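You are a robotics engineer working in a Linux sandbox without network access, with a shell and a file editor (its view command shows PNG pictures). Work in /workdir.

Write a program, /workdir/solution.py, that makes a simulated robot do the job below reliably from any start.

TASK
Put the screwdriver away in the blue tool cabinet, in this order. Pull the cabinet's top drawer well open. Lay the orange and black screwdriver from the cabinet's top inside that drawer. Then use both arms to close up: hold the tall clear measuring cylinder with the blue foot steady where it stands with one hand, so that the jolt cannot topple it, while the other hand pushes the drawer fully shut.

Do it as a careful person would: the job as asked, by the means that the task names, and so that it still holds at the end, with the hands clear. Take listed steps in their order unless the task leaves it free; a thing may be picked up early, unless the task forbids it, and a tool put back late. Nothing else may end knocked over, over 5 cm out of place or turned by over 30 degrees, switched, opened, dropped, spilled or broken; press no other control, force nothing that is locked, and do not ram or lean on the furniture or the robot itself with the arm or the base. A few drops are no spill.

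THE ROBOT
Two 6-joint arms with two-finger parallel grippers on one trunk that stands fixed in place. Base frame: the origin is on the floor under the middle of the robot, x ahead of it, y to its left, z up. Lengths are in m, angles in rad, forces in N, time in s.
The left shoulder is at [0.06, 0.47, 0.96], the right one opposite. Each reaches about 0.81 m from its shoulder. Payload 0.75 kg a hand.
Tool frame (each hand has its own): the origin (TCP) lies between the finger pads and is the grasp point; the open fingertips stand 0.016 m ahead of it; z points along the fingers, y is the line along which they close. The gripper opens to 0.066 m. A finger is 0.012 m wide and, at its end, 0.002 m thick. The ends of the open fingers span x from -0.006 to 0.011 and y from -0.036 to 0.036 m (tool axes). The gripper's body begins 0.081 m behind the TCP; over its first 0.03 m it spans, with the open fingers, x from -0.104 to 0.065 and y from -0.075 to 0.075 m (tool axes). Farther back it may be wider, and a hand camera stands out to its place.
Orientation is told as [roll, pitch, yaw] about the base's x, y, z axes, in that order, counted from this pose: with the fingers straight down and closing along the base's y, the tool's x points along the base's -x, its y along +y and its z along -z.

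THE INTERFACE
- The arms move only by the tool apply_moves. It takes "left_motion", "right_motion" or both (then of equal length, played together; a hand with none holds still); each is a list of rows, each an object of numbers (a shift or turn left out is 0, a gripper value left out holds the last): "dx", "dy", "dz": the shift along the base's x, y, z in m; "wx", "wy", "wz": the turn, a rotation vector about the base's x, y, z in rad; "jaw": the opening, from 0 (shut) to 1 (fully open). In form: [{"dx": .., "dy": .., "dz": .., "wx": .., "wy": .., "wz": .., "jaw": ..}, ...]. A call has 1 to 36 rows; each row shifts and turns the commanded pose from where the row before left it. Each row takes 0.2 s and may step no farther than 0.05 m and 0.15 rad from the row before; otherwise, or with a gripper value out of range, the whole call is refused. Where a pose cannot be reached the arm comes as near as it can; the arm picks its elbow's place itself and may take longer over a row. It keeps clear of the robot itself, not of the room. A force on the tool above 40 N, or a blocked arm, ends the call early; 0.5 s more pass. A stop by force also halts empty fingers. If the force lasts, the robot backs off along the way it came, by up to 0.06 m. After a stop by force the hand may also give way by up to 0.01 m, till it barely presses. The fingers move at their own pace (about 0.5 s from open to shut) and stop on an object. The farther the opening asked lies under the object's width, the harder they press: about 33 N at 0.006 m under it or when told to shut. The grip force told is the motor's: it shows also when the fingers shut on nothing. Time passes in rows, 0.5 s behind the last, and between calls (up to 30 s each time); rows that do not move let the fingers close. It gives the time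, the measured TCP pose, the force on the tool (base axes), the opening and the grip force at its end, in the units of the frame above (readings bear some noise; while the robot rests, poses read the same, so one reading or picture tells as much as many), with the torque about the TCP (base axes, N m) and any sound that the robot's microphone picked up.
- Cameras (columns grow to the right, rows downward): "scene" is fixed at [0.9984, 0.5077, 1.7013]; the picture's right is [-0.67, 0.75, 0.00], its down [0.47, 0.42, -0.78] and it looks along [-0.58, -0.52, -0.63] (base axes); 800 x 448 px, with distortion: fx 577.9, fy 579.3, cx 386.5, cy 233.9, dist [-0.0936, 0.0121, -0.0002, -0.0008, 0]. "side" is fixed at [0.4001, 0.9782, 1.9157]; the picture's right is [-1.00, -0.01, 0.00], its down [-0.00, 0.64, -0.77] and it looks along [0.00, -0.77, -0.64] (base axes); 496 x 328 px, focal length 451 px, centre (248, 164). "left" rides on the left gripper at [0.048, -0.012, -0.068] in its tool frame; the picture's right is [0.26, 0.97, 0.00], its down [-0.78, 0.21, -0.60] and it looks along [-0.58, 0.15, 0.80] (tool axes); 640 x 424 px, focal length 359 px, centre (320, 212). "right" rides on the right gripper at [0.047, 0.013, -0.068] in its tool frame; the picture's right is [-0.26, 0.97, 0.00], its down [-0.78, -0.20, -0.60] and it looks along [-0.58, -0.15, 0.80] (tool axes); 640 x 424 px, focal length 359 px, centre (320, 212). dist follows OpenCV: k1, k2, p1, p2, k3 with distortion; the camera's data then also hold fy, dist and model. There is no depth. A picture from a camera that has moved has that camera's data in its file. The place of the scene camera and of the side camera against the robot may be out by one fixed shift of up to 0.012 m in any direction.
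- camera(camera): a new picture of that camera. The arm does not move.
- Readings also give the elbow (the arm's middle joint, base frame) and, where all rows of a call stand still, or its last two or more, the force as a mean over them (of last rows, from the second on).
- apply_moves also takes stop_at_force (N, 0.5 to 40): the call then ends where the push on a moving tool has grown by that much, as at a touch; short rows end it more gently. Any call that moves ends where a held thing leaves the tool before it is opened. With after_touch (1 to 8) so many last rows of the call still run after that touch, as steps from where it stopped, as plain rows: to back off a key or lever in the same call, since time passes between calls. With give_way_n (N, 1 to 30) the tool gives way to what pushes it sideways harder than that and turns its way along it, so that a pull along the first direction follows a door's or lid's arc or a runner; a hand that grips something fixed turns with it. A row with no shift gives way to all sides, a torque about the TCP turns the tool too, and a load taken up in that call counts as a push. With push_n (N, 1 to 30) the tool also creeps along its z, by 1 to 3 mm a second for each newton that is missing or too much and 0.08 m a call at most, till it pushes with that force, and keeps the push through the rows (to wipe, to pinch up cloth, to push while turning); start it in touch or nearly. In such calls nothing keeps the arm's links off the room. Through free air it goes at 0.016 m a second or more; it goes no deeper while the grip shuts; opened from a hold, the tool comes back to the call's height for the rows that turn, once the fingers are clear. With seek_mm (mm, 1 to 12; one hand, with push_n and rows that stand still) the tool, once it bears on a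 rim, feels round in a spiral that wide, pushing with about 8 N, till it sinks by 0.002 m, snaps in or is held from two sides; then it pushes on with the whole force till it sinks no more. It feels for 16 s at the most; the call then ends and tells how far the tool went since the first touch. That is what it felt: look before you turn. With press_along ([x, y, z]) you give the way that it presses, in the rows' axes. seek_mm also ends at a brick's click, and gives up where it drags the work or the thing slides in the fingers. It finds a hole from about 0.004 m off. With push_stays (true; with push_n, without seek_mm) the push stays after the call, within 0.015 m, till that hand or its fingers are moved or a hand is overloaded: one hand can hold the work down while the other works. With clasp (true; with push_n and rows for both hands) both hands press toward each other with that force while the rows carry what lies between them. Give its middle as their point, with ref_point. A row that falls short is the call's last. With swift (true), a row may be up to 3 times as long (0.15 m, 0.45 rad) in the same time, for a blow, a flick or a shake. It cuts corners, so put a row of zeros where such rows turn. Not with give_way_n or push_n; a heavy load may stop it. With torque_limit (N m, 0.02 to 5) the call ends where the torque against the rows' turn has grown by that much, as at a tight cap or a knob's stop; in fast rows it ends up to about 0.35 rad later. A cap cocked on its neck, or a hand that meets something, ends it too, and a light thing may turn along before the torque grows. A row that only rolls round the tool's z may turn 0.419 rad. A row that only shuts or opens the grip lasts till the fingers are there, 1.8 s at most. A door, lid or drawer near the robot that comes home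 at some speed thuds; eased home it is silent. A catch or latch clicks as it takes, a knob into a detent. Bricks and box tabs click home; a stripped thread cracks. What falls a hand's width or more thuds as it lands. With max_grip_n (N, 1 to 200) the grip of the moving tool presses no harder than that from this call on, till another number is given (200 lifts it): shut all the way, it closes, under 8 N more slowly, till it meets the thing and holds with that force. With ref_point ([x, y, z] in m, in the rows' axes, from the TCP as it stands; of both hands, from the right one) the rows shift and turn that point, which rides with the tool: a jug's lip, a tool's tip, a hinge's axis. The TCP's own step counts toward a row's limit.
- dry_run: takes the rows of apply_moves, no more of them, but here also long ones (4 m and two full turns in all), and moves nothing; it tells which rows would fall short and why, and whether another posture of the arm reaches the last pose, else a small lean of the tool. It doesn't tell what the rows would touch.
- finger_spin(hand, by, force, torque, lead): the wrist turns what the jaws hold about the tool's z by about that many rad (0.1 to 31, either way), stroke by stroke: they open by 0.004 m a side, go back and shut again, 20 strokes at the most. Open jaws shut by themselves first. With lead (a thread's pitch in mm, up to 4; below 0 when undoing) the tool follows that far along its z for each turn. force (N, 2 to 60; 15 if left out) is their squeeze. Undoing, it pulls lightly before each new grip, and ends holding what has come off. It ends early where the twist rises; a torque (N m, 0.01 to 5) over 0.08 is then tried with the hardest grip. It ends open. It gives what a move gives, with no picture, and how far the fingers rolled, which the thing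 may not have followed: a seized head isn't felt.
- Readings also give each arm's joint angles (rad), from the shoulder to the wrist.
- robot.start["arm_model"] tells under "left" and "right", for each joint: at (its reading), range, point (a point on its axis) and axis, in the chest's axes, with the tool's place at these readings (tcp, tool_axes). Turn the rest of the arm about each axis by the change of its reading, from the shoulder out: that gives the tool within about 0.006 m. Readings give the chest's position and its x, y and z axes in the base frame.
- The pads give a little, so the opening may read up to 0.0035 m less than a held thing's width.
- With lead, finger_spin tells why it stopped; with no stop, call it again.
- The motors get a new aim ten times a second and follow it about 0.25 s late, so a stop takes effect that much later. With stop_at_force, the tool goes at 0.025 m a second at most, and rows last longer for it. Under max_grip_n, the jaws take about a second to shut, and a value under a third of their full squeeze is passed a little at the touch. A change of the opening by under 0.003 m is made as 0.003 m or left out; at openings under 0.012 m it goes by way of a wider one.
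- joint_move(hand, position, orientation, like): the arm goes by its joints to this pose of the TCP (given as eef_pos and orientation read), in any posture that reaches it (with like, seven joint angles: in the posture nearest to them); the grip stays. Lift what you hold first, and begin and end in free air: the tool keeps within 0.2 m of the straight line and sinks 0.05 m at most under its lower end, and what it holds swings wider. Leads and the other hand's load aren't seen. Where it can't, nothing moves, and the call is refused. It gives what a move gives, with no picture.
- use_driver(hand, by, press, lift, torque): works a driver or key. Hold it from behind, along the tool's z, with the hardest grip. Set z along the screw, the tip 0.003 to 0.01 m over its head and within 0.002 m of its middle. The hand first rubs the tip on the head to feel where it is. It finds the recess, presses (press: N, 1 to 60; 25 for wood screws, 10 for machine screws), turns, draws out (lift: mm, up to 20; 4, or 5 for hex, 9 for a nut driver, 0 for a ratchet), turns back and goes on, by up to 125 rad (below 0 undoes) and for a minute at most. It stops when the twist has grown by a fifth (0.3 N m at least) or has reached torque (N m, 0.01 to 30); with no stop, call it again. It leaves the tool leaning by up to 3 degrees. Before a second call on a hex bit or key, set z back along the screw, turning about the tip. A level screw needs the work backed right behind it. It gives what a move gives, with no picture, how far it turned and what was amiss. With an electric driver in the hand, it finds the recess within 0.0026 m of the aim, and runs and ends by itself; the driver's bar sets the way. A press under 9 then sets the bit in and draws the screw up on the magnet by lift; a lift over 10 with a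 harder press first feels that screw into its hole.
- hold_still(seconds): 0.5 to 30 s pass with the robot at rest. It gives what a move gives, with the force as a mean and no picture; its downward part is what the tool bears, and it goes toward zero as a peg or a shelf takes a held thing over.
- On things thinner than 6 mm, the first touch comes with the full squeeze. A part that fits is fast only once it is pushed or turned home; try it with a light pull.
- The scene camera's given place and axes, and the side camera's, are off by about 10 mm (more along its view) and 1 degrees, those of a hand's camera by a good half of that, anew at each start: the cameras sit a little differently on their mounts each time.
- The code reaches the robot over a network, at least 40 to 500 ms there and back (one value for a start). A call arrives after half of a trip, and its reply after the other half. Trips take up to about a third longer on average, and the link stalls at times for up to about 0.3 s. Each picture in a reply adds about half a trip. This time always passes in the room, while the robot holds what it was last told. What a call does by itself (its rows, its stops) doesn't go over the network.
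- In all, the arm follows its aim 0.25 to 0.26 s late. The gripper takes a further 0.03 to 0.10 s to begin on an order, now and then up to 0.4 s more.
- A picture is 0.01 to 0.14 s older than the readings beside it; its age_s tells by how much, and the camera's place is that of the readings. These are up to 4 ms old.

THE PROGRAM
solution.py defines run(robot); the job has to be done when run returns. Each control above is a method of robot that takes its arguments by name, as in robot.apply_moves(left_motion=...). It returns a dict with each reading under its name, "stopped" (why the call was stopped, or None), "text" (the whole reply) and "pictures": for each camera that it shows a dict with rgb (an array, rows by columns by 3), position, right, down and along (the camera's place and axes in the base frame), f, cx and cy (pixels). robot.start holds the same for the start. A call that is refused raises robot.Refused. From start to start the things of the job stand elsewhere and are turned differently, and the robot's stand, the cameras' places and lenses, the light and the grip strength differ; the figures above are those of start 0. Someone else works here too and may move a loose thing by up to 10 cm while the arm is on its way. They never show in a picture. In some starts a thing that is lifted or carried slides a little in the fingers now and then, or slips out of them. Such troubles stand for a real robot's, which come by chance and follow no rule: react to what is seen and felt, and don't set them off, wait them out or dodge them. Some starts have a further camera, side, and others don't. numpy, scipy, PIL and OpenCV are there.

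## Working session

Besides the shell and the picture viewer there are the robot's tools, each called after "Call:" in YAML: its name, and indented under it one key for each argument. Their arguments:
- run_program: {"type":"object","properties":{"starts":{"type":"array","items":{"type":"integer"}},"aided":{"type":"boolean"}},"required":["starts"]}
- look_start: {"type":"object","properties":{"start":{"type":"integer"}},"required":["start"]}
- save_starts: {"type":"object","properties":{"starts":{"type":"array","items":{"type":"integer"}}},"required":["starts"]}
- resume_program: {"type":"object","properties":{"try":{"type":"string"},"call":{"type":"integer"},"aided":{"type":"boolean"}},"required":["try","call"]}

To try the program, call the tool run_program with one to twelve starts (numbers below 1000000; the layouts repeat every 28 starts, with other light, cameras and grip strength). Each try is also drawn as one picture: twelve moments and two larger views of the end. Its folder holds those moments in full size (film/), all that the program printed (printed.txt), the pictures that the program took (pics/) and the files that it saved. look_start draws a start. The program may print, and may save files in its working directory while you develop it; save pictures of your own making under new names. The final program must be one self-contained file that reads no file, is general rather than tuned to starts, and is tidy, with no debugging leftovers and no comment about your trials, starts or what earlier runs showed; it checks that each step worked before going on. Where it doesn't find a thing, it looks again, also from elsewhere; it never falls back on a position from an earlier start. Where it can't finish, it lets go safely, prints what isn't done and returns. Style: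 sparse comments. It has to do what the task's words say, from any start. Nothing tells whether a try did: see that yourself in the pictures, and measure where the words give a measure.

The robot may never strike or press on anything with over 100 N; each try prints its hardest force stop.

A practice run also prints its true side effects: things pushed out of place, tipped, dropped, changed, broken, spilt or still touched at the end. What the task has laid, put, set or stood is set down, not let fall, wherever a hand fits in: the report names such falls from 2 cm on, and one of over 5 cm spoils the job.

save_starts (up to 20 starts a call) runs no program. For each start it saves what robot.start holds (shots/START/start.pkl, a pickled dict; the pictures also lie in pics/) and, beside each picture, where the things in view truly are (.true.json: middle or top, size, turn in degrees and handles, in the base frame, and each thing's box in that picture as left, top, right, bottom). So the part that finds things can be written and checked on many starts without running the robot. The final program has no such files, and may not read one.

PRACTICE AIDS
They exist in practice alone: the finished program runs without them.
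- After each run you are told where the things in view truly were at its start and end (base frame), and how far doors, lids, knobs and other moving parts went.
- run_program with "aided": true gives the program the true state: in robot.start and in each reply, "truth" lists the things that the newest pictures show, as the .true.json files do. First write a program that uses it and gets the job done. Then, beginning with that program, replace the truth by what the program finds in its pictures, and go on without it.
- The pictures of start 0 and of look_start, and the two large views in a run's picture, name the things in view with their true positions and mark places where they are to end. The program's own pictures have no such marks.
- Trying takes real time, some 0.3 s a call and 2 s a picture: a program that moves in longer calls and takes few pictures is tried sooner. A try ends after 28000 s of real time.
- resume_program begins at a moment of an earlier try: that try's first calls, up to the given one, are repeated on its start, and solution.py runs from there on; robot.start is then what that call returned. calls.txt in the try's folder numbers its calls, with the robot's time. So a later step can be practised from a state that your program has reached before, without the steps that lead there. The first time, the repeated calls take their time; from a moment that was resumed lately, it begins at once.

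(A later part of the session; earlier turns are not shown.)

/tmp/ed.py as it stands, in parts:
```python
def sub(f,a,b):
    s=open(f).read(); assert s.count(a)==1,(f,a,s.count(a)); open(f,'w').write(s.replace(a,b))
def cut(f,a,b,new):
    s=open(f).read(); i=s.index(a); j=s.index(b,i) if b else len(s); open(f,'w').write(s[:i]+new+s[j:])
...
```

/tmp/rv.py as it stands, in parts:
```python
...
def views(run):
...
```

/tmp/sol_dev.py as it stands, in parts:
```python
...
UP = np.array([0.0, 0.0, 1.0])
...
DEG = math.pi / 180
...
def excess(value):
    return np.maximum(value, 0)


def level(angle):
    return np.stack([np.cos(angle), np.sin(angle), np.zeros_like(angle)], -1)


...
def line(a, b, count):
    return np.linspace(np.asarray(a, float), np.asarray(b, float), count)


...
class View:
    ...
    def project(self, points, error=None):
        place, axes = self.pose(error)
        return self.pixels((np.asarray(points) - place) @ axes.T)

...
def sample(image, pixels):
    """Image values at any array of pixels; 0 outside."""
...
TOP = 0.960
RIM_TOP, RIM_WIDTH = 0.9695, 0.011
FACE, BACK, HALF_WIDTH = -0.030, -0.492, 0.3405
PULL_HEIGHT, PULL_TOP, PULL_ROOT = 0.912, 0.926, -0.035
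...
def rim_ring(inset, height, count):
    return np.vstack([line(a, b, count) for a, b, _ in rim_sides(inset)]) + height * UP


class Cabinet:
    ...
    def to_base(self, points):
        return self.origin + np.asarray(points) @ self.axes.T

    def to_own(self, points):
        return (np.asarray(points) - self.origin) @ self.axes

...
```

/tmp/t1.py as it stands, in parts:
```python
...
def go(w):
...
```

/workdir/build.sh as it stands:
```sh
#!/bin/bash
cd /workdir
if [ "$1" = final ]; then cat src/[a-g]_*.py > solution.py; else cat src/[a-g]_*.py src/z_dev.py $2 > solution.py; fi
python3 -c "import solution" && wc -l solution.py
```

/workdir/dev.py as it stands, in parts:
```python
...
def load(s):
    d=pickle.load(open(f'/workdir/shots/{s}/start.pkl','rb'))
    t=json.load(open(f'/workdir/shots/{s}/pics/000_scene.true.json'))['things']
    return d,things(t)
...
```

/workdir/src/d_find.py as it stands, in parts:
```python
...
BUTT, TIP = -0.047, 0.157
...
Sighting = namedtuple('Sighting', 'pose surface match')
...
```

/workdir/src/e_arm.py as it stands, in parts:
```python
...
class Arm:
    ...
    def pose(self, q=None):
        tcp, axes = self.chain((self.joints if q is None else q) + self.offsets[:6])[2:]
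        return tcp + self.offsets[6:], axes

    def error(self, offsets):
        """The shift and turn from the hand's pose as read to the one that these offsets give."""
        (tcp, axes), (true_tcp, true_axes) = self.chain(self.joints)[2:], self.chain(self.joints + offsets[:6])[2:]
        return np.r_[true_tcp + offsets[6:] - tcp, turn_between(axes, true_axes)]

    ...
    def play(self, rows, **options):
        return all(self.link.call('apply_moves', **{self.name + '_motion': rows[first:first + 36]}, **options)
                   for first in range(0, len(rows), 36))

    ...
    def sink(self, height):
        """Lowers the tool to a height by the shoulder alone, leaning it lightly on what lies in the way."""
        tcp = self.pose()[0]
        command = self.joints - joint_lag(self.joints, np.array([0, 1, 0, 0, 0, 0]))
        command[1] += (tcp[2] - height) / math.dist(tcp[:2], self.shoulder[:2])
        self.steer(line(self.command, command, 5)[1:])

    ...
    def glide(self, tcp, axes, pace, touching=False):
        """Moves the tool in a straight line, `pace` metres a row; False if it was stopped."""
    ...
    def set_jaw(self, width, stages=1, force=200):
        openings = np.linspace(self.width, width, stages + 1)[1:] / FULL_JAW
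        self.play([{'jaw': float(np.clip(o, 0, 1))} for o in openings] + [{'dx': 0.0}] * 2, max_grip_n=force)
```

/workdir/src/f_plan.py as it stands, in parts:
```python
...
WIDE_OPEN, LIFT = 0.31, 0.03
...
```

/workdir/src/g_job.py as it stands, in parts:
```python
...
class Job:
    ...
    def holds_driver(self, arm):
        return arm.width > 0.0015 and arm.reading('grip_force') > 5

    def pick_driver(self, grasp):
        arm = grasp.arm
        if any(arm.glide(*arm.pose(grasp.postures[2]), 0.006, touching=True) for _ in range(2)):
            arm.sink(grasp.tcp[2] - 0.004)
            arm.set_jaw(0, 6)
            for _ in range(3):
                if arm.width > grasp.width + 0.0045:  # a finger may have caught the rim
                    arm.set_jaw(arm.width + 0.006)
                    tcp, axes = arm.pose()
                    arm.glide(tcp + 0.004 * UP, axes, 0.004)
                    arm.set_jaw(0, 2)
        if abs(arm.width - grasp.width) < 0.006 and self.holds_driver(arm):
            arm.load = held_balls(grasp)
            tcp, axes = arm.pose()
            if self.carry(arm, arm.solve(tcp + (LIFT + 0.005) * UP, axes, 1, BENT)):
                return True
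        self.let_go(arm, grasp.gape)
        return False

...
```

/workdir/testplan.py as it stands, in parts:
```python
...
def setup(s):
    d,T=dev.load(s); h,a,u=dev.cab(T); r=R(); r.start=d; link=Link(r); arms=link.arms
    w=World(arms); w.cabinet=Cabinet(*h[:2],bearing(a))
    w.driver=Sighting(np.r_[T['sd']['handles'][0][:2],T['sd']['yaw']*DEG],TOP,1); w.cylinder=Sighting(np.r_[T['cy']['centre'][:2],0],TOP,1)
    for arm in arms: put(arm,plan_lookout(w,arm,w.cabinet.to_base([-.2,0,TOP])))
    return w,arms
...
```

```bash
cd /workdir; cat src/z_dev.py; cat /tmp/ed.py; cat /tmp/t1.py; cat /tmp/t4.py; cat testplan.py; cat sec.sh; ls runs | tail -30
```

```text
# ================= development logging (not part of the final program)
import pickle, traceback, time as _time
np.set_printoptions(precision=3, suppress=True, linewidth=220)
_LOG, _REC, _N = [], [], [0]
def _log(*a): _LOG.append(' '.join(str(x) for x in a))
def _short(r):
    if isinstance(r, Grasp): return f'{r.arm.name} cost {r.cost:.1f} {r.choice} tcp {r.tcp}'
    if isinstance(r, Sighting): return f'{r.pose[:2].round(4)} yaw {wrap(r.pose[2]) / DEG:.1f} z {r.surface} m {r.match:.2f}'
    if isinstance(r, Cabinet): return f'{r.origin[:2].round(4)} {r.yaw / DEG:.2f}'
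    if isinstance(r, list) and r and isinstance(r[0], np.ndarray): return f'{len(r)} legs'
    return r if isinstance(r, (bool, float, np.bool_, type(None))) else ''
def _wrapf(name):
    f = globals()[name]
    def g(*a, **k):
        r = f(*a, **k); _log('   ', name, _short(r)); return r
    globals()[name] = g
for _n in ('find_driver', 'find_cylinder', 'measure_opening', 'plan_pull', 'plan_lay', 'plan_hold', 'calibrate_mount'): _wrapf(_n)
def _wrapm(cls, name):
    f = getattr(cls, name)
    def g(self, *a, **k):
        _log('>>', name); r = f(self, *a, **k); _log('<<', name, _short(r)); return r
    setattr(cls, name, g)
for _n in ('survey', 'open_drawer', 'approach_driver', 'pick_driver', 'lay_driver', 'hold_cylinder', 'push_drawer', 'release_cylinder', 'close_up'): _wrapm(Job, _n)
_call = Link.call
def _c(self, control, **kw):
    h = kw.get('hand') or ('left' if 'left_motion' in kw else 'right')
    try: r = _call(self, control, **kw)
    except Exception as e:
        _log('REFUSED', control, h, e); _N[0] += 1; raise
    _N[0] += 1; d = self.readings
    snd = ['HEARD', d['heard']] if 'heard' in d else []
    _log(f"{_N[0]:3d} t{d['time']:6.1f} {control[:5]} {h[0]} n{len(kw.get(h + '_motion', [])):2d}", np.array(d[h + '_eef_pos']).round(4).tolist(), 'F', d[h + '_wrist_force'], 'w', d[h + '_width'], d[h + '_grip_force'], 'STOP ' + str(d['stopped'])[:110] if d['stopped'] else '', *snd)
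    _REC.append(('call', _N[0], control, kw, {k: v for k, v in d.items() if k != 'pictures'}))
    return r
Link.call = _c
_glide = Arm.glide
def _g(self, tcp, axes, pace, touching=False):
    r = _glide(self, tcp, axes, pace, touching); p, R = self.pose()
    _log('        miss', ((p - tcp) * 1000).round(1), 'deg', round(np.linalg.norm(turn_between(R, axes)) / DEG, 1), 'touch' if touching else '', 'q', self.joints.round(2)); return r
Arm.glide = _g
_sink = Arm.sink
def _s(self, height):
    z = self.pose()[0][2]; _sink(self, height); _log('        sink from', round((z - height) * 1000, 1), 'to', round((self.pose()[0][2] - height) * 1000, 1))
Arm.sink = _s
_carry = Job.carry
def _k(job, self, goal):
    r = _carry(job, self, goal); _log('        carry miss', ((self.pose()[0] - self.pose(goal)[0]) * 1000).round(1), 'dq', (self.joints - goal).round(3), 'q', self.joints.round(2)); return r
Job.carry = _k
_pic = Job.picture
def _p(self, camera):
    v = _pic(self, camera); _N[0] += 1; v.tag = f'{_N[0]:03d}_{camera}'; _REC.append(('view', v)); return v
Job.picture = _p
_adopt = Job.adopt_error
def _a(self, arm, view):
    _adopt(self, arm, view); _log('    error', view.tag, (view.error[:3] * 1000).round(1), (view.error[3:] / DEG).round(1), 'off', (arm.offsets[:6] / DEG).round(1), (arm.offsets[6:] * 1000).round(1), 'left', ((view.error - arm.error(arm.offsets)) * ([1000] * 3 + [1 / DEG] * 3)).round(1))
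Job.adopt_error = _a
_init = Job.__init__
_J = []
def _i(self, robot): _init(self, robot); _J.append(self)
Job.__init__ = _i
_run = run
def run(robot):
    try: _run(robot)
    except Exception:
        _log(traceback.format_exc()); print(traceback.format_exc()[-600:])
    finally:
        j = _J[0]; _log('cabinet', _short(j.world.cabinet), 'shut', j.shut_reading)
        open('log.txt', 'w').write('\n'.join(_LOG) + '\n')
        out = []
        for r in _REC:
            if r[0] == 'view':
                v = r[1]; r = ('view', {k: x for k, x in v.__dict__.items() if k not in ('rgb', 'light', 'blue', 'orange', 'free')}, cv2.imencode('.png', (v.free * 255).astype(np.uint8))[1])
            out.append(r)
        c = j.world.cabinet
        pickle.dump((out, c and (*c.origin[:2], c.yaw)), open('rec.pkl', 'wb'))
def sub(f,a,b):
    s=open(f).read(); assert s.count(a)==1,(f,a,s.count(a)); open(f,'w').write(s.replace(a,b))
def cut(f,a,b,new):
    s=open(f).read(); i=s.index(a); j=s.index(b,i) if b else len(s); open(f,'w').write(s[:i]+new+s[j:])
P,J,A='src/f_plan.py','src/g_job.py','src/e_arm.py'
import sys; sys.path.insert(0,'/workdir')
from testplan import *
f=lambda g:f'{g.arm.name[0]} {g.cost:4.1f} s {g.choice[0]:.3f} a {g.choice[1]/DEG:3.0f} b {g.choice[2]/DEG:3.0f} f {g.choice[3]:.0f} d {g.choice[4]*1000:4.1f}'
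def go(w):
    out=''; t0=time.time()
    for k in range(3):
        cost,g,surface,l=plan_transfer(w,k<2)
        if not g: return False,out+' NONE'
        out+=f(g)+f' q {g.postures[3,2]:.2f} gap {w.gaps(g.arm,g.postures,g.gape)[1].min(1)*100} lay {l.cost:.1f} q {l.postures[:,2]}'
        if surface!=TOP: return True,out+f' {time.time()-t0:.1f}s'
        p=w.driver.pose; h=w.cabinet.to_base([*l.choice[:2],0]); out+=f' top moved {math.dist(h[:2],p[:2]):.2f} turn {wrap(l.choice[2]-p[2])/DEG:.0f} tilt {l.choice[3]/DEG:.0f} -> '
        w.driver=Sighting(np.r_[h[:2],l.choice[2]],TOP,1)
if __name__=='__main__':
  for s in range(28):
    w,arms=setup(s); w.opening=WIDE_OPEN
    print(f'{s:2d}',go(w)[1])
import sys; sys.path.insert(0,'/tmp'); sys.path.insert(0,'/workdir')
from t1 import *
r=np.random.default_rng(0); n=bad=shift=0
for s in range(28):
    w,arms=setup(s); w.opening=WIDE_OPEN; p=w.driver.pose.copy(); k=0
    while k<8:
        q=p+np.r_[r.uniform(.06,.1)*level(r.uniform(0,6.3))[:2],r.normal()*.05]
        pts=np.r_[q[:2],0]+np.linspace(BUTT,TIP,10)[:,None]*level(q[2]); o=w.cabinet.to_own(pts)
        if o[:,0].max()>FACE-.02 or abs(o[:,1]).max()>.31 or np.linalg.norm(pts[:,:2]-w.cylinder.pose[:2],axis=1).min()<.065: continue
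        k+=1; n+=1; w.driver=Sighting(q,TOP,1); ok,out=go(w); shift+='top' in out
        if not ok or 'top' in out: print(s,w.cabinet.to_own([*q[:2],0])[:2],o[-1,:2],f'{min(math.dist(x[:2],a.shoulder[:2]) for a in arms for x in pts):.2f}',out)
        bad+=not ok
print(n,bad,shift)
import pickle,sys,time,glob
exec(''.join(open(f).read() for f in sorted(glob.glob('src/[a-f]_*.py'))))
import dev
np.set_printoptions(precision=2,suppress=True,linewidth=220)
class R: pass
def setup(s):
    d,T=dev.load(s); h,a,u=dev.cab(T); r=R(); r.start=d; link=Link(r); arms=link.arms
    w=World(arms); w.cabinet=Cabinet(*h[:2],bearing(a))
    w.driver=Sighting(np.r_[T['sd']['handles'][0][:2],T['sd']['yaw']*DEG],TOP,1); w.cylinder=Sighting(np.r_[T['cy']['centre'][:2],0],TOP,1)
    for arm in arms: put(arm,plan_lookout(w,arm,w.cabinet.to_base([-.2,0,TOP])))
    return w,arms
def put(arm,q): arm.link.readings[arm.name+'_joint angles']=np.insert(q*arm.signs,2,0)
if __name__=='__main__':
  for s in (map(int,sys.argv[1:]) if sys.argv[1:] else range(28)):
    w,arms=setup(s); t0=time.time()
    p=plan_pull(w,arms[0],FULL_JAW); w.opening=WIDE_OPEN
    g=min((plan_pick(w,a) for a in arms),key=lambda g:g.cost); l=plan_lay(w,g); h=plan_hold(w,arms[1]); c=g.choice
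    print(f'{s:2d} pull {p.cost:.1f} {p.choice[:3]} | {g.arm.name[0]} {g.cost:5.1f} s {c[0]:.3f} a {c[1]/DEG:3.0f} b {c[2]/DEG:3.0f} f {c[3]>0:d} d {c[4]*1000:4.1f} q3 {g.postures[:,2].min():.2f} gap {w.gaps(g.arm,g.postures,g.gape)[1].min():.3f} | lay {l.cost:.1f} {l.choice} | hold {h.cost:.1f} {h.choice[:3]} {time.time()-t0:.1f}')
#!/bin/bash
# sec.sh dir from to : part of a log
awk "/$2/{p=1} p{print} /$3/{if(p&&!/$2/)exit}" $1/log.txt | grep -v "find_cylinder\|cost [23][0-9][0-9]\." | cut -c1-${4:-150}
007_start5
007_start6
007_start7
007_start8
008_start16
009_start16
010_start0
011_start10
011_start14
011_start16
011_start2
011_start26
011_start9
012_start114
012_start115
012_start122
012_start124
012_start127
012_start136
013_start115
013_start127
013_start136
013_start142
014_start136
015_start136
015_start149
015_start150
015_start152
015_start154
015_start166
```

```bash
cd /workdir; cat > /tmp/t16.py <<'E'
import sys; sys.path.insert(0,'/tmp'); sys.path.insert(0,'/workdir')
from t1 import *
r=np.random.default_rng(0); n=bad=shift=0
for s in range(28):
    w,arms=setup(s); w.opening=WIDE_OPEN; p=w.driver.pose.copy(); k=0; tries=0; row=[]
    while k<6 and tries<500:
        tries+=1
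        q=p+np.r_[r.uniform(.05,.1)*level(r.uniform(0,6.3))[:2],r.normal()*.05]
        pts=np.r_[q[:2],0]+np.linspace(BUTT,TIP,10)[:,None]*level(q[2]); o=w.cabinet.to_own(pts)
        if o[:,0].max()>FACE-.02 or abs(o[:,1]).max()>.31 or np.linalg.norm(pts[:,:2]-w.cylinder.pose[:2],axis=1).min()<.065: continue
        k+=1; n+=1; w.driver=Sighting(q,TOP,1); ok,out=go(w); shift+='top' in out
        d=min(math.dist(x[:2],a.shoulder[:2]) for a in arms for x in pts[1:5])
        row.append(f'{d:.3f}'+('X' if not ok else 'T' if 'top' in out else ' '))
        bad+=not ok
    pts=np.r_[p[:2],0]+np.linspace(BUTT,TIP,10)[:,None]*level(p[2])
    print(s,f'{min(math.dist(x[:2],a.shoulder[:2]) for a in arms for x in pts[1:5]):.3f} |',*row,flush=True)
print(n,bad,shift)
E
time python3 /tmp/t16.py
```

```text
0 0.595 | 0.547  0.657  0.542  0.687  0.518  0.546 
1 0.436 | 0.498  0.529  0.476  0.496  0.460  0.501 
2 0.695 | 0.714  0.647  0.615  0.631  0.597  0.767 
3 0.671 | 0.768X 0.739  0.705  0.765X 0.681  0.624 
4 0.667 | 0.646  0.733  0.727  0.646  0.577  0.763 
5 0.592 | 0.685  0.655  0.678  0.650  0.561  0.570 
6 0.662 | 0.737  0.669  0.741  0.669  0.746  0.590 
7 0.638 | 0.548  0.733T 0.698  0.588  0.653T 0.697 
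8 0.632 | 0.591  0.550  0.572  0.674  0.564  0.656 
9 0.709 | 0.743  0.692T 0.740  0.696  0.787T 0.719 
10 0.682 | 0.776X 0.743T 0.753T 0.633  0.755X 0.730T
11 0.642 | 0.572  0.714  0.584  0.590  0.589  0.558 
12 0.661 | 0.705  0.727  0.581  0.606  0.620  0.710 
13 0.605 | 0.664  0.666T 0.662T 0.523  0.565  0.580 
14 0.746 | 0.800T 0.676  0.785T 0.672  0.754  0.795T
15 0.641 | 0.586  0.670  0.698  0.713  0.674  0.572 
16 0.620 | 0.667  0.682  0.653  0.660  0.676  0.618 
17 0.647 | 0.658  0.654  0.646  0.622  0.637  0.655 
18 0.564 | 0.471  0.565  0.608  0.612  0.607  0.611 
19 0.571 | 0.510  0.639  0.593  0.640  0.585  0.545 
20 0.513 | 0.560  0.545  0.569  0.596  0.540  0.542 
21 0.598 | 0.649  0.597  0.534  0.511  0.673  0.646 
22 0.582 | 0.648  0.680  0.620  0.619  0.639  0.642 
23 0.566 | 0.584  0.549  0.652  0.507  0.509  0.594 
24 0.721 | 0.661  0.717  0.776  0.743  0.648  0.791T
25 0.536 | 0.464  0.617  0.583  0.624  0.462  0.624 
26 0.697 | 0.763X 0.754T 0.701  0.761X 0.770X 0.790X
27 0.555 | 0.574  0.617  0.607  0.614  0.612  0.564 
168 8 14
real	3m30.053s
user	4m3.437s
sys	0m3.655s
```

```bash
cd /workdir; ./sec.sh runs/015_start152 '>> pick_driver' '<< pick_driver' 190; ls runs/015_start166; cat runs/015_start166/printed.txt
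```

```text
>> pick_driver
 65 t  78.0 apply r n 7 [0.6355, -0.0682, 0.9854] F [-25.5, -17.8, -3.3] w 0.042 0.0 
        miss [-1.8 -0.6  0.1] deg 0.4 touch q [ 0.62  0.83  0.71 -0.06  0.83 -1.56]
 66 t  79.4 apply r n 4 [0.6353, -0.0687, 0.985] F [11.7, 9.4, 18.9] w 0.0411 0.0 
        sink from 16.8 to 16.6
 67 t  80.2 apply r n 8 [0.6349, -0.0689, 0.983] F [5.3, 4.5, 2.4] w 0.0341 0.0 STOP stopped in row 1 (right hand): the force on the tool passed its limit at 40 N (the readings are from afte
 68 t  81.8 apply r n 3 [0.6357, -0.0682, 0.9847] F [-9.7, -6.9, -4.0] w 0.0396 0.0 
 69 t  82.8 apply r n 2 [0.636, -0.0679, 0.9933] F [-17.6, -12.3, -5.5] w 0.04 0.1 
        miss [-0.2  0.3  3.2] deg 0.1  q [ 0.62  0.83  0.7  -0.06  0.83 -1.55]
 70 t  84.4 apply r n 4 [0.636, -0.0678, 0.9937] F [-12.1, -7.6, -2.6] w 0.0 21.7 
 71 t  87.5 apply r n 6 [0.6356, -0.0676, 0.9912] F [11.0, 9.7, 3.5] w 0.042 0.0 
 72 t  89.4 apply r n 6 [0.6247, -0.0746, 1.0263] F [4.0, 2.8, -6.8] w 0.042 0.0 
        miss [ 1.5  0.6 -9. ] deg 0.6  q [ 0.62  0.76  0.7  -0.05  0.9  -1.57]
 73 t  90.3 apply r n 2 [0.6203, -0.0769, 1.0471] F [1.2, 1.1, -7.8] w 0.042 0.0 
        miss [-1.1  0.9  0.7] deg 0.1  q [ 0.62  0.75  0.66 -0.05  0.95 -1.58]
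<< pick_driver False
calls.txt
film
film.png
log.txt
pics
printed.txt
rec.pkl
solution.py
Stopped: neither hand can take the screwdriver. Not done: laying the screwdriver in it; shutting it with the cylinder held; seeing that the cylinder still stands.
```

```bash
cd /workdir; python3 - <<'E'
import pickle,glob
print([ (s, sorted(pickle.load(open(f'shots/{s}/start.pkl','rb'))['pictures'])) for s in range(40) if 'side' not in pickle.load(open(f'shots/{s}/start.pkl','rb'))['pictures']])
E
for d in runs/01[1-5]_*; do ls $d/pics | grep -c side; done | tr '\n' ' '
python3 - <<'E'
import os; os.chdir('/workdir')
exec(open('/tmp/ed.py').read())
sub(A,"        self.play([{'jaw': float(np.clip(o, 0, 1))} for o in openings]","        return self.play([{'jaw': float(np.clip(o, 0, 1))} for o in openings]")
cut(J,"    def pick_driver(self, grasp):","        if abs(arm.width - grasp.width) < 0.006 and self.holds_driver(arm):",'''    def pinch_driver(self, grasp):
        """Shuts the fingers while the hand sinks, so that the lower one keeps to the surface."""
        arm, slope = grasp.arm, abs(math.sin(grasp.choice[2])) / 2
        for _ in range(7):
            drop = (arm.width - grasp.width) * slope - 0.007
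            arm.sink(grasp.tcp[2] + excess(drop) - 0.004)
            if drop > 0.002:
                arm.set_jaw(grasp.width + drop / slope, 2)
            elif arm.set_jaw(0, 5):
                break
        for _ in range(3):
            if arm.width > grasp.width + 0.0045:  # a finger may have caught the rim
                arm.set_jaw(arm.width + 0.006)
                tcp, axes = arm.pose()
                arm.glide(tcp + 0.004 * UP, axes, 0.004)
                arm.set_jaw(0, 2)

    def pick_driver(self, grasp):
        arm = grasp.arm
        if any(arm.glide(*arm.pose(grasp.postures[2]), 0.006, touching=True) for _ in range(2)):
            self.pinch_driver(grasp)
''')
E
./build.sh
```

```text
[]
24 42 24 32 24 24 26 48 26 26 26 26 26 26 42 26 2 30 26 26 46 26 14 1500 solution.py
```

Call:
run_program:
  starts: [152,169,170,171,172,173,174,175,176,179]

```text
start 152: the program ran to its end; ended at 187 s after 151 calls; force stops 0; side effects: none; picture: runs/016_start152/film.png
truly, at the start (base frame, m): top tool cabinet drawer middle [0.637, -0.001, 0.872], slid to 0.0 (shut 0.0, open 0.375); cross screwdriver middle [0.617, -0.116, 0.975], turned 130.0 degrees; 250 ml measuring cylinder middle [0.537, -0.294, 1.09], turned 49.0 degrees
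truly, at the end (base frame, m): top tool cabinet drawer middle [0.637, -0.001, 0.872], slid to -0.0 (shut 0.0, open 0.375); cross screwdriver middle [0.537, -0.143, 0.867], turned 172.0 degrees; 250 ml measuring cylinder middle [0.537, -0.296, 1.09], turned 49.0 degrees
truly, parts that move: top tool cabinet drawer slides from 0 (shut) to 375 (open) mm: 0 at the start, 0 to 311.5 on the way, -0 at the end; second tool cabinet drawer slides from 0 (shut) to 375 (open) mm: 0 at the start, 0 to 0 on the way, 0 at the end; third tool cabinet drawer slides from 0 (shut) to 375 (open) mm: 0 at the start, 0 to 0 on the way, 0 at the end; fourth tool cabinet drawer slides from 0 (shut) to 375 (open) mm: 0 at the start, 0 to 0 on the way, 0 at the end
Done: the screwdriver lies in the shut top drawer, and the cylinder stands.

start 169: the program ran to its end; ended at 271 s after 156 calls; force stops 0; side effects: none; picture: runs/016_start169/film.png
truly, at the start (base frame, m): top tool cabinet drawer middle [0.708, -0.142, 0.872], slid to 0.0 (shut 0.0, open 0.375); cross screwdriver middle [0.498, -0.204, 0.975], turned 49.0 degrees; 250 ml measuring cylinder middle [0.621, -0.393, 1.09], turned 3.0 degrees
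truly, at the end (base frame, m): top tool cabinet drawer middle [0.708, -0.142, 0.872], slid to -0.0 (shut 0.0, open 0.375); cross screwdriver middle [0.661, -0.267, 0.867], turned 71.0 degrees; 250 ml measuring cylinder middle [0.621, -0.389, 1.09], turned 4.0 degrees
truly, parts that move: top tool cabinet drawer slides from 0 (shut) to 375 (open) mm: 0 at the start, 0 to 306.2 on the way, -0 at the end; second tool cabinet drawer slides from 0 (shut) to 375 (open) mm: 0 at the start, 0 to 0 on the way, 0 at the end; third tool cabinet drawer slides from 0 (shut) to 375 (open) mm: 0 at the start, 0 to 0 on the way, 0 at the end; fourth tool cabinet drawer slides from 0 (shut) to 375 (open) mm: 0 at the start, 0 to 0 on the way, 0 at the end
Done: the screwdriver lies in the shut top drawer, and the cylinder stands.

start 170: the program ran to its end; ended at 177 s after 140 calls; force stops 0; side effects: none; picture: runs/016_start170/film.png
truly, at the start (base frame, m): top tool cabinet drawer middle [0.637, -0.001, 0.872], slid to 0.0 (shut 0.0, open 0.375); cross screwdriver middle [0.624, -0.068, 0.975], turned 139.0 degrees; 250 ml measuring cylinder middle [0.544, -0.318, 1.09], turned -119.0 degrees
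truly, at the end (base frame, m): top tool cabinet drawer middle [0.637, -0.001, 0.872], slid to -0.0 (shut 0.0, open 0.375); cross screwdriver middle [0.531, -0.152, 0.867], turned 164.0 degrees; 250 ml measuring cylinder middle [0.544, -0.317, 1.09], turned -119.0 degrees
truly, parts that move: top tool cabinet drawer slides from 0 (shut) to 375 (open) mm: 0 at the start, 0 to 306.9 on the way, -0 at the end; second tool cabinet drawer slides from 0 (shut) to 375 (open) mm: 0 at the start, 0 to 0 on the way, 0 at the end; third tool cabinet drawer slides from 0 (shut) to 375 (open) mm: 0 at the start, 0 to 0 on the way, 0 at the end; fourth tool cabinet drawer slides from 0 (shut) to 375 (open) mm: 0 at the start, 0 to 0 on the way, 0 at the end
Done: the screwdriver lies in the shut top drawer, and the cylinder stands.

start 171: the program ran to its end; ended at 163 s after 117 calls; force stops 1, the hardest at 40 N; side effects: none; picture: runs/016_start171/film.png
truly, at the start (base frame, m): top tool cabinet drawer middle [0.708, -0.142, 0.872], slid to 0.0 (shut 0.0, open 0.375); cross screwdriver middle [0.667, -0.03, 0.975], turned 45.0 degrees; 250 ml measuring cylinder middle [0.735, -0.336, 1.09], turned -23.0 degrees
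truly, at the end (base frame, m): top tool cabinet drawer middle [0.708, -0.142, 0.872], slid to -0.0 (shut 0.0, open 0.375); cross screwdriver middle [0.715, -0.179, 0.867], turned 64.0 degrees; 250 ml measuring cylinder middle [0.734, -0.336, 1.09], turned -25.0 degrees
truly, parts that move: top tool cabinet drawer slides from 0 (shut) to 375 (open) mm: 0 at the start, 0 to 308.5 on the way, -0 at the end; second tool cabinet drawer slides from 0 (shut) to 375 (open) mm: 0 at the start, 0 to 0 on the way, 0 at the end; third tool cabinet drawer slides from 0 (shut) to 375 (open) mm: 0 at the start, 0 to 0 on the way, 0 at the end; fourth tool cabinet drawer slides from 0 (shut) to 375 (open) mm: 0 at the start, 0 to 0 on the way, 0 at the end
Done: the screwdriver lies in the shut top drawer, and the cylinder stands.

start 172: the program ran to its end; ended at 181 s after 144 calls; force stops 0; side effects: none; picture: runs/016_start172/film.png
truly, at the start (base frame, m): top tool cabinet drawer middle [0.708, -0.072, 0.872], slid to 0.0 (shut 0.0, open 0.375); cross screwdriver middle [0.607, -0.107, 0.975], turned -124.0 degrees; 250 ml measuring cylinder middle [0.745, -0.251, 1.09], turned -62.0 degrees
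truly, at the end (base frame, m): top tool cabinet drawer middle [0.708, -0.072, 0.872], slid to -0.0 (shut 0.0, open 0.375); cross screwdriver middle [0.61, -0.214, 0.867], turned -91.0 degrees; 250 ml measuring cylinder middle [0.744, -0.25, 1.09], turned -61.0 degrees
truly, parts that move: top tool cabinet drawer slides from 0 (shut) to 375 (open) mm: 0 at the start, 0 to 307.1 on the way, -0 at the end; second tool cabinet drawer slides from 0 (shut) to 375 (open) mm: 0 at the start, 0 to 0 on the way, 0 at the end; third tool cabinet drawer slides from 0 (shut) to 375 (open) mm: 0 at the start, 0 to 0 on the way, 0 at the end; fourth tool cabinet drawer slides from 0 (shut) to 375 (open) mm: 0 at the start, 0 to 0 on the way, 0 at the end
Stopped: the drawer does not shut fully. Not done: shutting it with the cylinder held; seeing that the cylinder still stands.

start 173: the program ran to its end; ended at 162 s after 133 calls; force stops 0; side effects: none; picture: runs/016_start173/film.png
truly, at the start (base frame, m): top tool cabinet drawer middle [0.708, -0.142, 0.872], slid to 0.0 (shut 0.0, open 0.375); cross screwdriver middle [0.57, -0.191, 0.975], turned -123.0 degrees; 250 ml measuring cylinder middle [0.647, -0.312, 1.09], turned -68.0 degrees
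truly, at the end (base frame, m): top tool cabinet drawer middle [0.708, -0.142, 0.872], slid to -0.0 (shut 0.0, open 0.375); cross screwdriver middle [0.615, -0.282, 0.867], turned -85.0 degrees; 250 ml measuring cylinder middle [0.647, -0.311, 1.09], turned -68.0 degrees
truly, parts that move: top tool cabinet drawer slides from 0 (shut) to 375 (open) mm: 0 at the start, 0 to 308.2 on the way, -0 at the end; second tool cabinet drawer slides from 0 (shut) to 375 (open) mm: 0 at the start, 0 to 0 on the way, 0 at the end; third tool cabinet drawer slides from 0 (shut) to 375 (open) mm: 0 at the start, 0 to 0 on the way, 0 at the end; fourth tool cabinet drawer slides from 0 (shut) to 375 (open) mm: 0 at the start, 0 to 0 on the way, 0 at the end
Done: the screwdriver lies in the shut top drawer, and the cylinder stands.

start 174: the program ran to its end; ended at 201 s after 182 calls; force stops 0; side effects: none; picture: runs/016_start174/film.png
truly, at the start (base frame, m): top tool cabinet drawer middle [0.708, -0.142, 0.872], slid to 0.0 (shut 0.0, open 0.375); cross screwdriver middle [0.642, -0.18, 0.975], turned -179.0 degrees; 250 ml measuring cylinder middle [0.621, -0.409, 1.09], turned 24.0 degrees
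truly, at the end (base frame, m): top tool cabinet drawer middle [0.708, -0.142, 0.872], slid to -0.0 (shut 0.0, open 0.375); cross screwdriver middle [0.659, -0.281, 0.867], turned -156.0 degrees; 250 ml measuring cylinder middle [0.62, -0.408, 1.09], turned 24.0 degrees
truly, parts that move: top tool cabinet drawer slides from 0 (shut) to 375 (open) mm: 0 at the start, 0 to 307.8 on the way, -0 at the end; second tool cabinet drawer slides from 0 (shut) to 375 (open) mm: 0 at the start, 0 to 0 on the way, 0 at the end; third tool cabinet drawer slides from 0 (shut) to 375 (open) mm: 0 at the start, 0 to 0 on the way, 0 at the end; fourth tool cabinet drawer slides from 0 (shut) to 375 (open) mm: 0 at the start, 0 to 0 on the way, 0 at the end
Stopped: the drawer does not shut fully. Not done: shutting it with the cylinder held; seeing that the cylinder still stands.

start 175: the program ran to its end; ended at 178 s after 122 calls; force stops 0; side effects: none; picture: runs/016_start175/film.png
truly, at the start (base frame, m): top tool cabinet drawer middle [0.708, -0.001, 0.872], slid to 0.0 (shut 0.0, open 0.375); cross screwdriver middle [0.624, -0.028, 0.975], turned 51.0 degrees; 250 ml measuring cylinder middle [0.598, -0.221, 1.09], turned 25.0 degrees
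truly, at the end (base frame, m): top tool cabinet drawer middle [0.708, -0.001, 0.872], slid to -0.0 (shut 0.0, open 0.375); cross screwdriver middle [0.65, -0.13, 0.867], turned 65.0 degrees; 250 ml measuring cylinder middle [0.597, -0.222, 1.09], turned 25.0 degrees
truly, parts that move: top tool cabinet drawer slides from 0 (shut) to 375 (open) mm: 0 at the start, 0 to 308.5 on the way, -0 at the end; second tool cabinet drawer slides from 0 (shut) to 375 (open) mm: 0 at the start, 0 to 0 on the way, 0 at the end; third tool cabinet drawer slides from 0 (shut) to 375 (open) mm: 0 at the start, 0 to 0 on the way, 0 at the end; fourth tool cabinet drawer slides from 0 (shut) to 375 (open) mm: 0 at the start, 0 to 0 on the way, 0 at the end
Done: the screwdriver lies in the shut top drawer, and the cylinder stands.

start 176: the program ran to its end; ended at 158 s after 118 calls; force stops 0; side effects: none; picture: runs/016_start176/film.png
truly, at the start (base frame, m): top tool cabinet drawer middle [0.637, -0.001, 0.872], slid to 0.0 (shut 0.0, open 0.375); cross screwdriver middle [0.517, -0.052, 0.975], turned -131.0 degrees; 250 ml measuring cylinder middle [0.592, -0.273, 1.09], turned 55.0 degrees
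truly, at the end (base frame, m): top tool cabinet drawer middle [0.637, -0.001, 0.872], slid to -0.0 (shut 0.0, open 0.375); cross screwdriver middle [0.515, -0.176, 0.867], turned -67.0 degrees; 250 ml measuring cylinder middle [0.591, -0.272, 1.09], turned 56.0 degrees
truly, parts that move: top tool cabinet drawer slides from 0 (shut) to 375 (open) mm: 0 at the start, 0 to 308.1 on the way, -0 at the end; second tool cabinet drawer slides from 0 (shut) to 375 (open) mm: 0 at the start, 0 to 0 on the way, 0 at the end; third tool cabinet drawer slides from 0 (shut) to 375 (open) mm: 0 at the start, 0 to 0 on the way, 0 at the end; fourth tool cabinet drawer slides from 0 (shut) to 375 (open) mm: 0 at the start, 0 to 0 on the way, 0 at the end
Done: the screwdriver lies in the shut top drawer, and the cylinder stands.

start 179: the program ran to its end; ended at 159 s after 118 calls; force stops 0; side effects: none; picture: runs/016_start179/film.png
truly, at the start (base frame, m): top tool cabinet drawer middle [0.708, -0.142, 0.872], slid to 0.0 (shut 0.0, open 0.375); cross screwdriver middle [0.643, -0.22, 0.975], turned -107.0 degrees; 250 ml measuring cylinder middle [0.675, -0.407, 1.09], turned 16.0 degrees
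truly, at the end (base frame, m): top tool cabinet drawer middle [0.708, -0.142, 0.872], slid to -0.0 (shut 0.0, open 0.375); cross screwdriver middle [0.631, -0.267, 0.867], turned -103.0 degrees; 250 ml measuring cylinder middle [0.674, -0.405, 1.09], turned 16.0 degrees
truly, parts that move: top tool cabinet drawer slides from 0 (shut) to 375 (open) mm: 0 at the start, 0 to 308.6 on the way, -0 at the end; second tool cabinet drawer slides from 0 (shut) to 375 (open) mm: 0 at the start, 0 to 0 on the way, 0 at the end; third tool cabinet drawer slides from 0 (shut) to 375 (open) mm: 0 at the start, 0 to 0 on the way, 0 at the end; fourth tool cabinet drawer slides from 0 (shut) to 375 (open) mm: 0 at the start, 0 to 0 on the way, 0 at the end
Done: the screwdriver lies in the shut top drawer, and the cylinder stands.
```

```bash
cd /workdir; for s in 172 174; do echo == $s; grep -n "measure_opening\|push_drawer\|^cabinet" runs/016_start$s/log.txt; done; echo; for d in runs/016_* runs/015_*; do echo $d $(grep "measure_opening" $d/log.txt | awk '{printf "%.3f ", $2}'); done; ./sec.sh runs/016_start172 '>> push_drawer' '<< push_drawer' 150 | tail -22
```

```text
== 172
11:    measure_opening -0.004000000000000005
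45:    measure_opening 0.30651439864496016
103:    measure_opening 0.3065143986449602
137:>> push_drawer
157:<< push_drawer None
159:    measure_opening 0.0019999999999999896
160:>> push_drawer
179:<< push_drawer None
181:    measure_opening 0.0019999999999999896
182:>> push_drawer
201:<< push_drawer None
203:    measure_opening 0.0019999999999999896
213:cabinet [0.59  0.047] 135.11 shut -0.004000000000000005
== 174
11:    measure_opening 0.0009999999999999905
46:    measure_opening 0.3133003850332737
103:    measure_opening 0.31330038503327373
137:>> push_drawer
170:<< push_drawer None
172:    measure_opening 0.010999999999999984
173:>> push_drawer
205:<< push_drawer None
207:    measure_opening 0.010999999999999984
208:>> push_drawer
239:<< push_drawer None
241:    measure_opening 0.010999999999999984
253:cabinet [ 0.592 -0.02 ] 134.66 shut 0.0009999999999999905

runs/016_start152 -0.002 0.316 0.316 -0.000
runs/016_start169 -0.000 0.308 0.307 0.001
runs/016_start170 -0.001 0.310 0.310 -0.000
runs/016_start171 -0.000 0.311 0.311 0.001
runs/016_start172 -0.004 0.307 0.307 0.002 0.002 0.002
runs/016_start173 -0.003 0.310 0.310 -0.000
runs/016_start174 0.001 0.313 0.313 0.011 0.011 0.011
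runs/016_start175 -0.001 0.301 0.301 -0.010
runs/016_start176 -0.000 0.310 0.310 0.001
runs/016_start179 -0.003 0.310 0.310 0.001
runs/015_start136 -0.000 0.310 0.310 0.001
runs/015_start149 -0.002 0.310 0.310 -0.001
runs/015_start150 -0.005 0.304 0.304 -0.010
runs/015_start152 -0.002 0.315 0.315 0.007 -0.000
runs/015_start154 -0.001 0.313 0.312 -0.000
runs/015_start166 -0.000 0.309
>> push_drawer
 89 t 119.8 apply l n 2 [0.296, 0.2338, 0.9173] F [-5.1, 8.5, 1.8] w 0.0092 0.0 
        miss [ 3.2 -1.3  1.1] deg 0.4  q [-0.79  0.19  2.88 -0.   -1.36  1.59]
 90 t 126.9 apply l n32 [0.5134, 0.0089, 0.9162] F [-12.2, 12.4, 5.9] w 0.0092 0.0  HEARD click
        miss [-3.  -0.1 -0.2] deg 0.4 touch q [-0.79  0.68  1.67  0.01 -0.64  1.59]
 91 t 127.8 apply l n 1 [0.5137, 0.0085, 0.9164] F [-12.2, 12.5, 4.7] w 0.0092 0.1 
 92 t 128.7 apply l n 1 [0.5147, 0.0074, 0.9166] F [-11.7, 12.8, 4.3] w 0.0092 0.1 
 93 t 129.5 apply l n 1 [0.5144, 0.0072, 0.9156] F [-11.9, 13.1, 4.2] w 0.0092 0.1 
 94 t 130.3 apply l n 1 [0.5145, 0.007, 0.9158] F [-10.9, 11.9, 4.9] w 0.0092 0.0 
 95 t 131.1 apply l n 1 [0.5152, 0.006, 0.9158] F [-12.9, 12.4, 5.2] w 0.0092 0.1 
 96 t 132.0 apply l n 1 [0.5154, 0.0059, 0.9159] F [-12.1, 13.1, 3.7] w 0.0092 0.1 
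 97 t 132.8 apply l n 1 [0.5162, 0.0048, 0.9159] F [-14.0, 13.3, 4.4] w 0.0092 0.0 
 98 t 133.6 apply l n 1 [0.5173, 0.0039, 0.9163] F [-12.6, 12.0, 4.7] w 0.0092 0.0 
 99 t 134.4 apply l n 1 [0.5176, 0.0036, 0.9166] F [-13.1, 13.0, 4.1] w 0.0092 0.0 
100 t 135.3 apply l n 1 [0.5177, 0.0034, 0.9167] F [-12.3, 13.4, 3.9] w 0.0092 0.1 
101 t 136.1 apply l n 1 [0.5184, 0.0023, 0.9171] F [-12.8, 12.2, 4.7] w 0.0092 0.1 
102 t 136.9 apply l n 1 [0.5187, 0.0017, 0.916] F [-14.2, 12.9, 5.4] w 0.0092 0.0 
103 t 137.8 apply l n 1 [0.519, 0.0015, 0.9159] F [-20.2, 21.5, 5.7] w 0.0092 0.1 
104 t 139.4 apply l n 5 [0.4809, 0.0386, 0.9103] F [11.3, -12.4, -8.3] w 0.0092 0.1 
        miss [-2.   2.  -4.6] deg 0.7  q [-0.79  0.6   1.87  0.01 -0.74  1.59]
<< push_drawer None
```

```bash
cd /workdir; cat /tmp/rv.py; cat > /tmp/t17.py <<'E'
import sys,glob,re; sys.path.insert(0,'/tmp')
exec(open('/tmp/rv.py').read())
def curve(view,cabinet,low,high):
    openings=np.arange(low,high,.001)
    edge = line((PULL_ROOT, -0.26, PULL_TOP), (PULL_ROOT, 0.26, PULL_TOP), 40)
    spots = [view.project(cabinet.to_base(edge + (openings + d)[:, None, None] * [1, 0, 0])) for d in (-0.003, 0.003)]
    rise = sample(view.light, spots[1]) - sample(view.light, spots[0])
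    fade = sample(view.blue, spots[0]) - sample(view.blue, spots[1])
    seen = sample(view.free, spots[0]) * sample(view.free, spots[1])
    t=np.mean(seen * np.tanh(rise.clip(0)) * np.tanh(4 * fade.clip(0)), 1)
    return f'{openings[t.argmax()]*1000:4.0f}/{t.max():.2f}'
for run in sorted(glob.glob('runs/016_*')+glob.glob('runs/015_*')):
    if '166' in run: continue
    tags,get,cab=views(run)
    log=open(run+'/log.txt').read()
    n=int(re.findall(r'\n\s*(\d+) t[^\n]*\n[^\n]*\n<< push_drawer',log)[0])
    first=[t for t in tags if int(t[:3])<20 and t[4:] in('scene','side')][:2]
    hands=[t for t in tags if int(t[:3])<20 and t[4:] in('left','right')][-2:]
    last=[t for t in tags if int(t[:3])>n][:3]
    rec,_=pickle.load(open(run+'/rec.pkl','rb'))
    calls=[r for r in rec if r[0]=='call']
    grip=[r for r in calls if 0.016<r[4]['left_width']<.034 and r[4]['left_grip_force']>10][0]
    end=[r for r in calls if r[1]==n-1][0]
    d=(np.array(end[4]['left_eef_pos'])-grip[4]['left_eef_pos'])@cab.out
    print(run[5:],*[t[4:6]+curve(get(t),cab,-.02,.03) for t in first+hands],'|',*[t[4:6]+curve(get(t),cab,-.02,.03) for t in last],f'touch {d*1000:.1f}')
E
python3 /tmp/t17.py
```

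```text
import sys,pickle,glob,re; sys.path.insert(0,'/workdir')
exec(''.join(open(f).read() for f in sorted(glob.glob('/workdir/src/[a-f]_*.py'))))
np.set_printoptions(precision=3,suppress=True,linewidth=200)
def views(run):
    rec,c=pickle.load(open(run+'/rec.pkl','rb')); files=sorted(f for f in glob.glob(run+'/pics/*.png') if not f.split('/')[-1].startswith('000'))
    out={}
    for r,f in zip([r for r in rec if r[0]=='view'],files):
        out[r[1]['tag']]=(r,f)
    def get(tag):
        r,f=out[tag]; bgr=cv2.imread(f)
        v=View(dict(rgb=bgr[...,::-1],position=[0,0,0],right=[1,0,0],down=[0,1,0],along=[0,0,1],f=1,cx=0,cy=0)); v.__dict__.update(r[1]); v.bgr=bgr; v.file=f
        v.free=(cv2.imdecode(r[2],0)>127).astype(np.float32); return v
    return list(out),get,Cabinet(*c)
def draw(v,cab,pose=None,surface=TOP,cyl=None):
    im=v.bgr.copy(); im[v.free<.5]//=2
    for p in v.project(cab.to_base(rim_ring(0,RIM_TOP,40))): cv2.circle(im,(int(p[0]),int(p[1])),1,(0,255,0),-1)
    if pose is not None:
        pts=posed(np.array([pose]),DRIVER_BALLS[:,:3],surface+AXIS_HEIGHT)[0]
        for p in v.project(pts): cv2.circle(im,(int(p[0]),int(p[1])),2,(0,255,255),-1)
    if cyl is not None:
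        for h,r in ((.003,FOOT_RADIUS),(.14,TUBE_RADIUS),(.26,TUBE_RADIUS)):
            for p in v.project(np.r_[cyl[:2],TOP+h]+r*level(np.arange(24)*15*DEG)): cv2.circle(im,(int(p[0]),int(p[1])),1,(0,0,255),-1)
    return im
015_start136 sc   2/0.29 si  -4/0.19 le  -3/0.30 ri   9/0.02 | sc   2/0.29 si  -4/0.19 sc   2/0.29 touch 26.8
015_start149 sc  -1/0.32 si  -2/0.16 le  -2/0.31 ri   4/0.01 | sc  -1/0.32 si  -2/0.16 sc  -1/0.32 touch 23.3
015_start150 sc   3/0.21 si -10/0.25 le  -3/0.26 ri   2/0.03 | sc   2/0.22 si -10/0.25 sc   3/0.21 touch 27.9
015_start152 sc   0/0.36 si   7/0.36 le  -2/0.34 ri   7/0.03 | sc   0/0.36 si   7/0.36 sc   0/0.36 touch 19.2
015_start154 sc   0/0.28 si  16/0.23 le  -2/0.24 ri   5/0.01 | sc   0/0.28 si  16/0.23 sc   0/0.28 touch 24.5
016_start152 sc   0/0.36 si   7/0.36 le  -2/0.34 ri   7/0.03 | sc   0/0.36 si   7/0.36 sc   0/0.36 touch 19.0
016_start169 sc   1/0.27 si -12/0.21 le  -3/0.29 ri   3/0.02 | sc   1/0.28 si -12/0.21 sc   1/0.28 touch 29.3
016_start170 sc  -1/0.31 si   2/0.21 le  -2/0.33 ri   7/0.02 | sc  -1/0.31 si   2/0.21 sc  -1/0.26 touch 25.2
016_start171 sc   1/0.29 si   5/0.04 le  -4/0.25 ri   1/0.07 | sc   1/0.29 si   5/0.03 sc   1/0.29 touch 26.3
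016_start172 sc   2/0.26 si  -5/0.16 le  -4/0.26 ri   5/0.03 | sc   2/0.27 si  -5/0.16 sc   2/0.27 touch 25.2
016_start173 sc  -3/0.31 si   2/0.20 le  -4/0.24 ri   2/0.03 | sc  -3/0.31 si   2/0.20 sc  -3/0.26 touch 25.5
016_start174 sc   3/0.23 si  11/0.34 le  -4/0.26 ri   2/0.04 | sc   3/0.23 si  11/0.34 sc   3/0.23 touch 18.7
016_start175 sc   2/0.21 si -10/0.23 le  -2/0.31 ri   5/0.02 | sc   2/0.22 si -10/0.24 sc   2/0.21 touch 25.3
016_start176 sc   1/0.31 si  -4/0.18 le  -2/0.29 ri  16/0.04 | sc   1/0.31 si  -4/0.18 sc   1/0.31 touch 31.2
016_start179 sc  -2/0.27 si   3/0.18 le  -5/0.21 ri   2/0.03 | sc  -2/0.27 si   3/0.18 sc  -3/0.24 touch 21.3
```

```bash
cd /workdir; cat > /tmp/t18.py <<'E'
import sys,glob,re; sys.path.insert(0,'/tmp')
exec(open('/tmp/rv.py').read())
ims=[]
for run in ['runs/016_start174','runs/016_start169']:
    tags,get,cab=views(run)
    t=[t for t in tags if t[4:]=='side'][-1]; v=get(t); print(t,v.error[:3]*1000,v.error[3:]/DEG,v.place,v.dist,v.focal)
    k=4; im=cv2.resize(v.bgr,None,fx=k,fy=k,interpolation=cv2.INTER_CUBIC)
    P=lambda p:(v.project(cab.to_base(p))+.5)*k-.5
    for p in P(rim_ring(0,RIM_TOP,20)): cv2.circle(im,(int(p[0]),int(p[1])),1,(0,255,0),-1)
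    for p in P(rim_ring(RIM_WIDTH,TOP,20)): cv2.circle(im,(int(p[0]),int(p[1])),1,(0,255,255),-1)
    for p in P(line((PULL_ROOT, -0.26, PULL_TOP), (PULL_ROOT, 0.26, PULL_TOP), 20)): cv2.circle(im,(int(p[0]),int(p[1])),2,(0,0,255),-1)
    c=P([0,0,.92]).astype(int); ims.append(im[max(c[1]-300,0):max(c[1]-300,0)+560,max(c[0]-400,0):max(c[0]-400,0)+700])
cv2.imwrite('/tmp/m.png',np.hstack(ims))
E
python3 /tmp/t18.py
```

```text
174_side [-4.971 -6.788  4.167] [-0.219 -0.856 -0.297] [1.506 0.66  1.781] [0. 0. 0. 0. 0.] [450.6 450.6]
156_side [-0.663 -4.45   8.161] [-0.271  0.684 -0.295] [0.349 0.858 1.607] [0. 0. 0. 0. 0.] [437.4 437.4]
```

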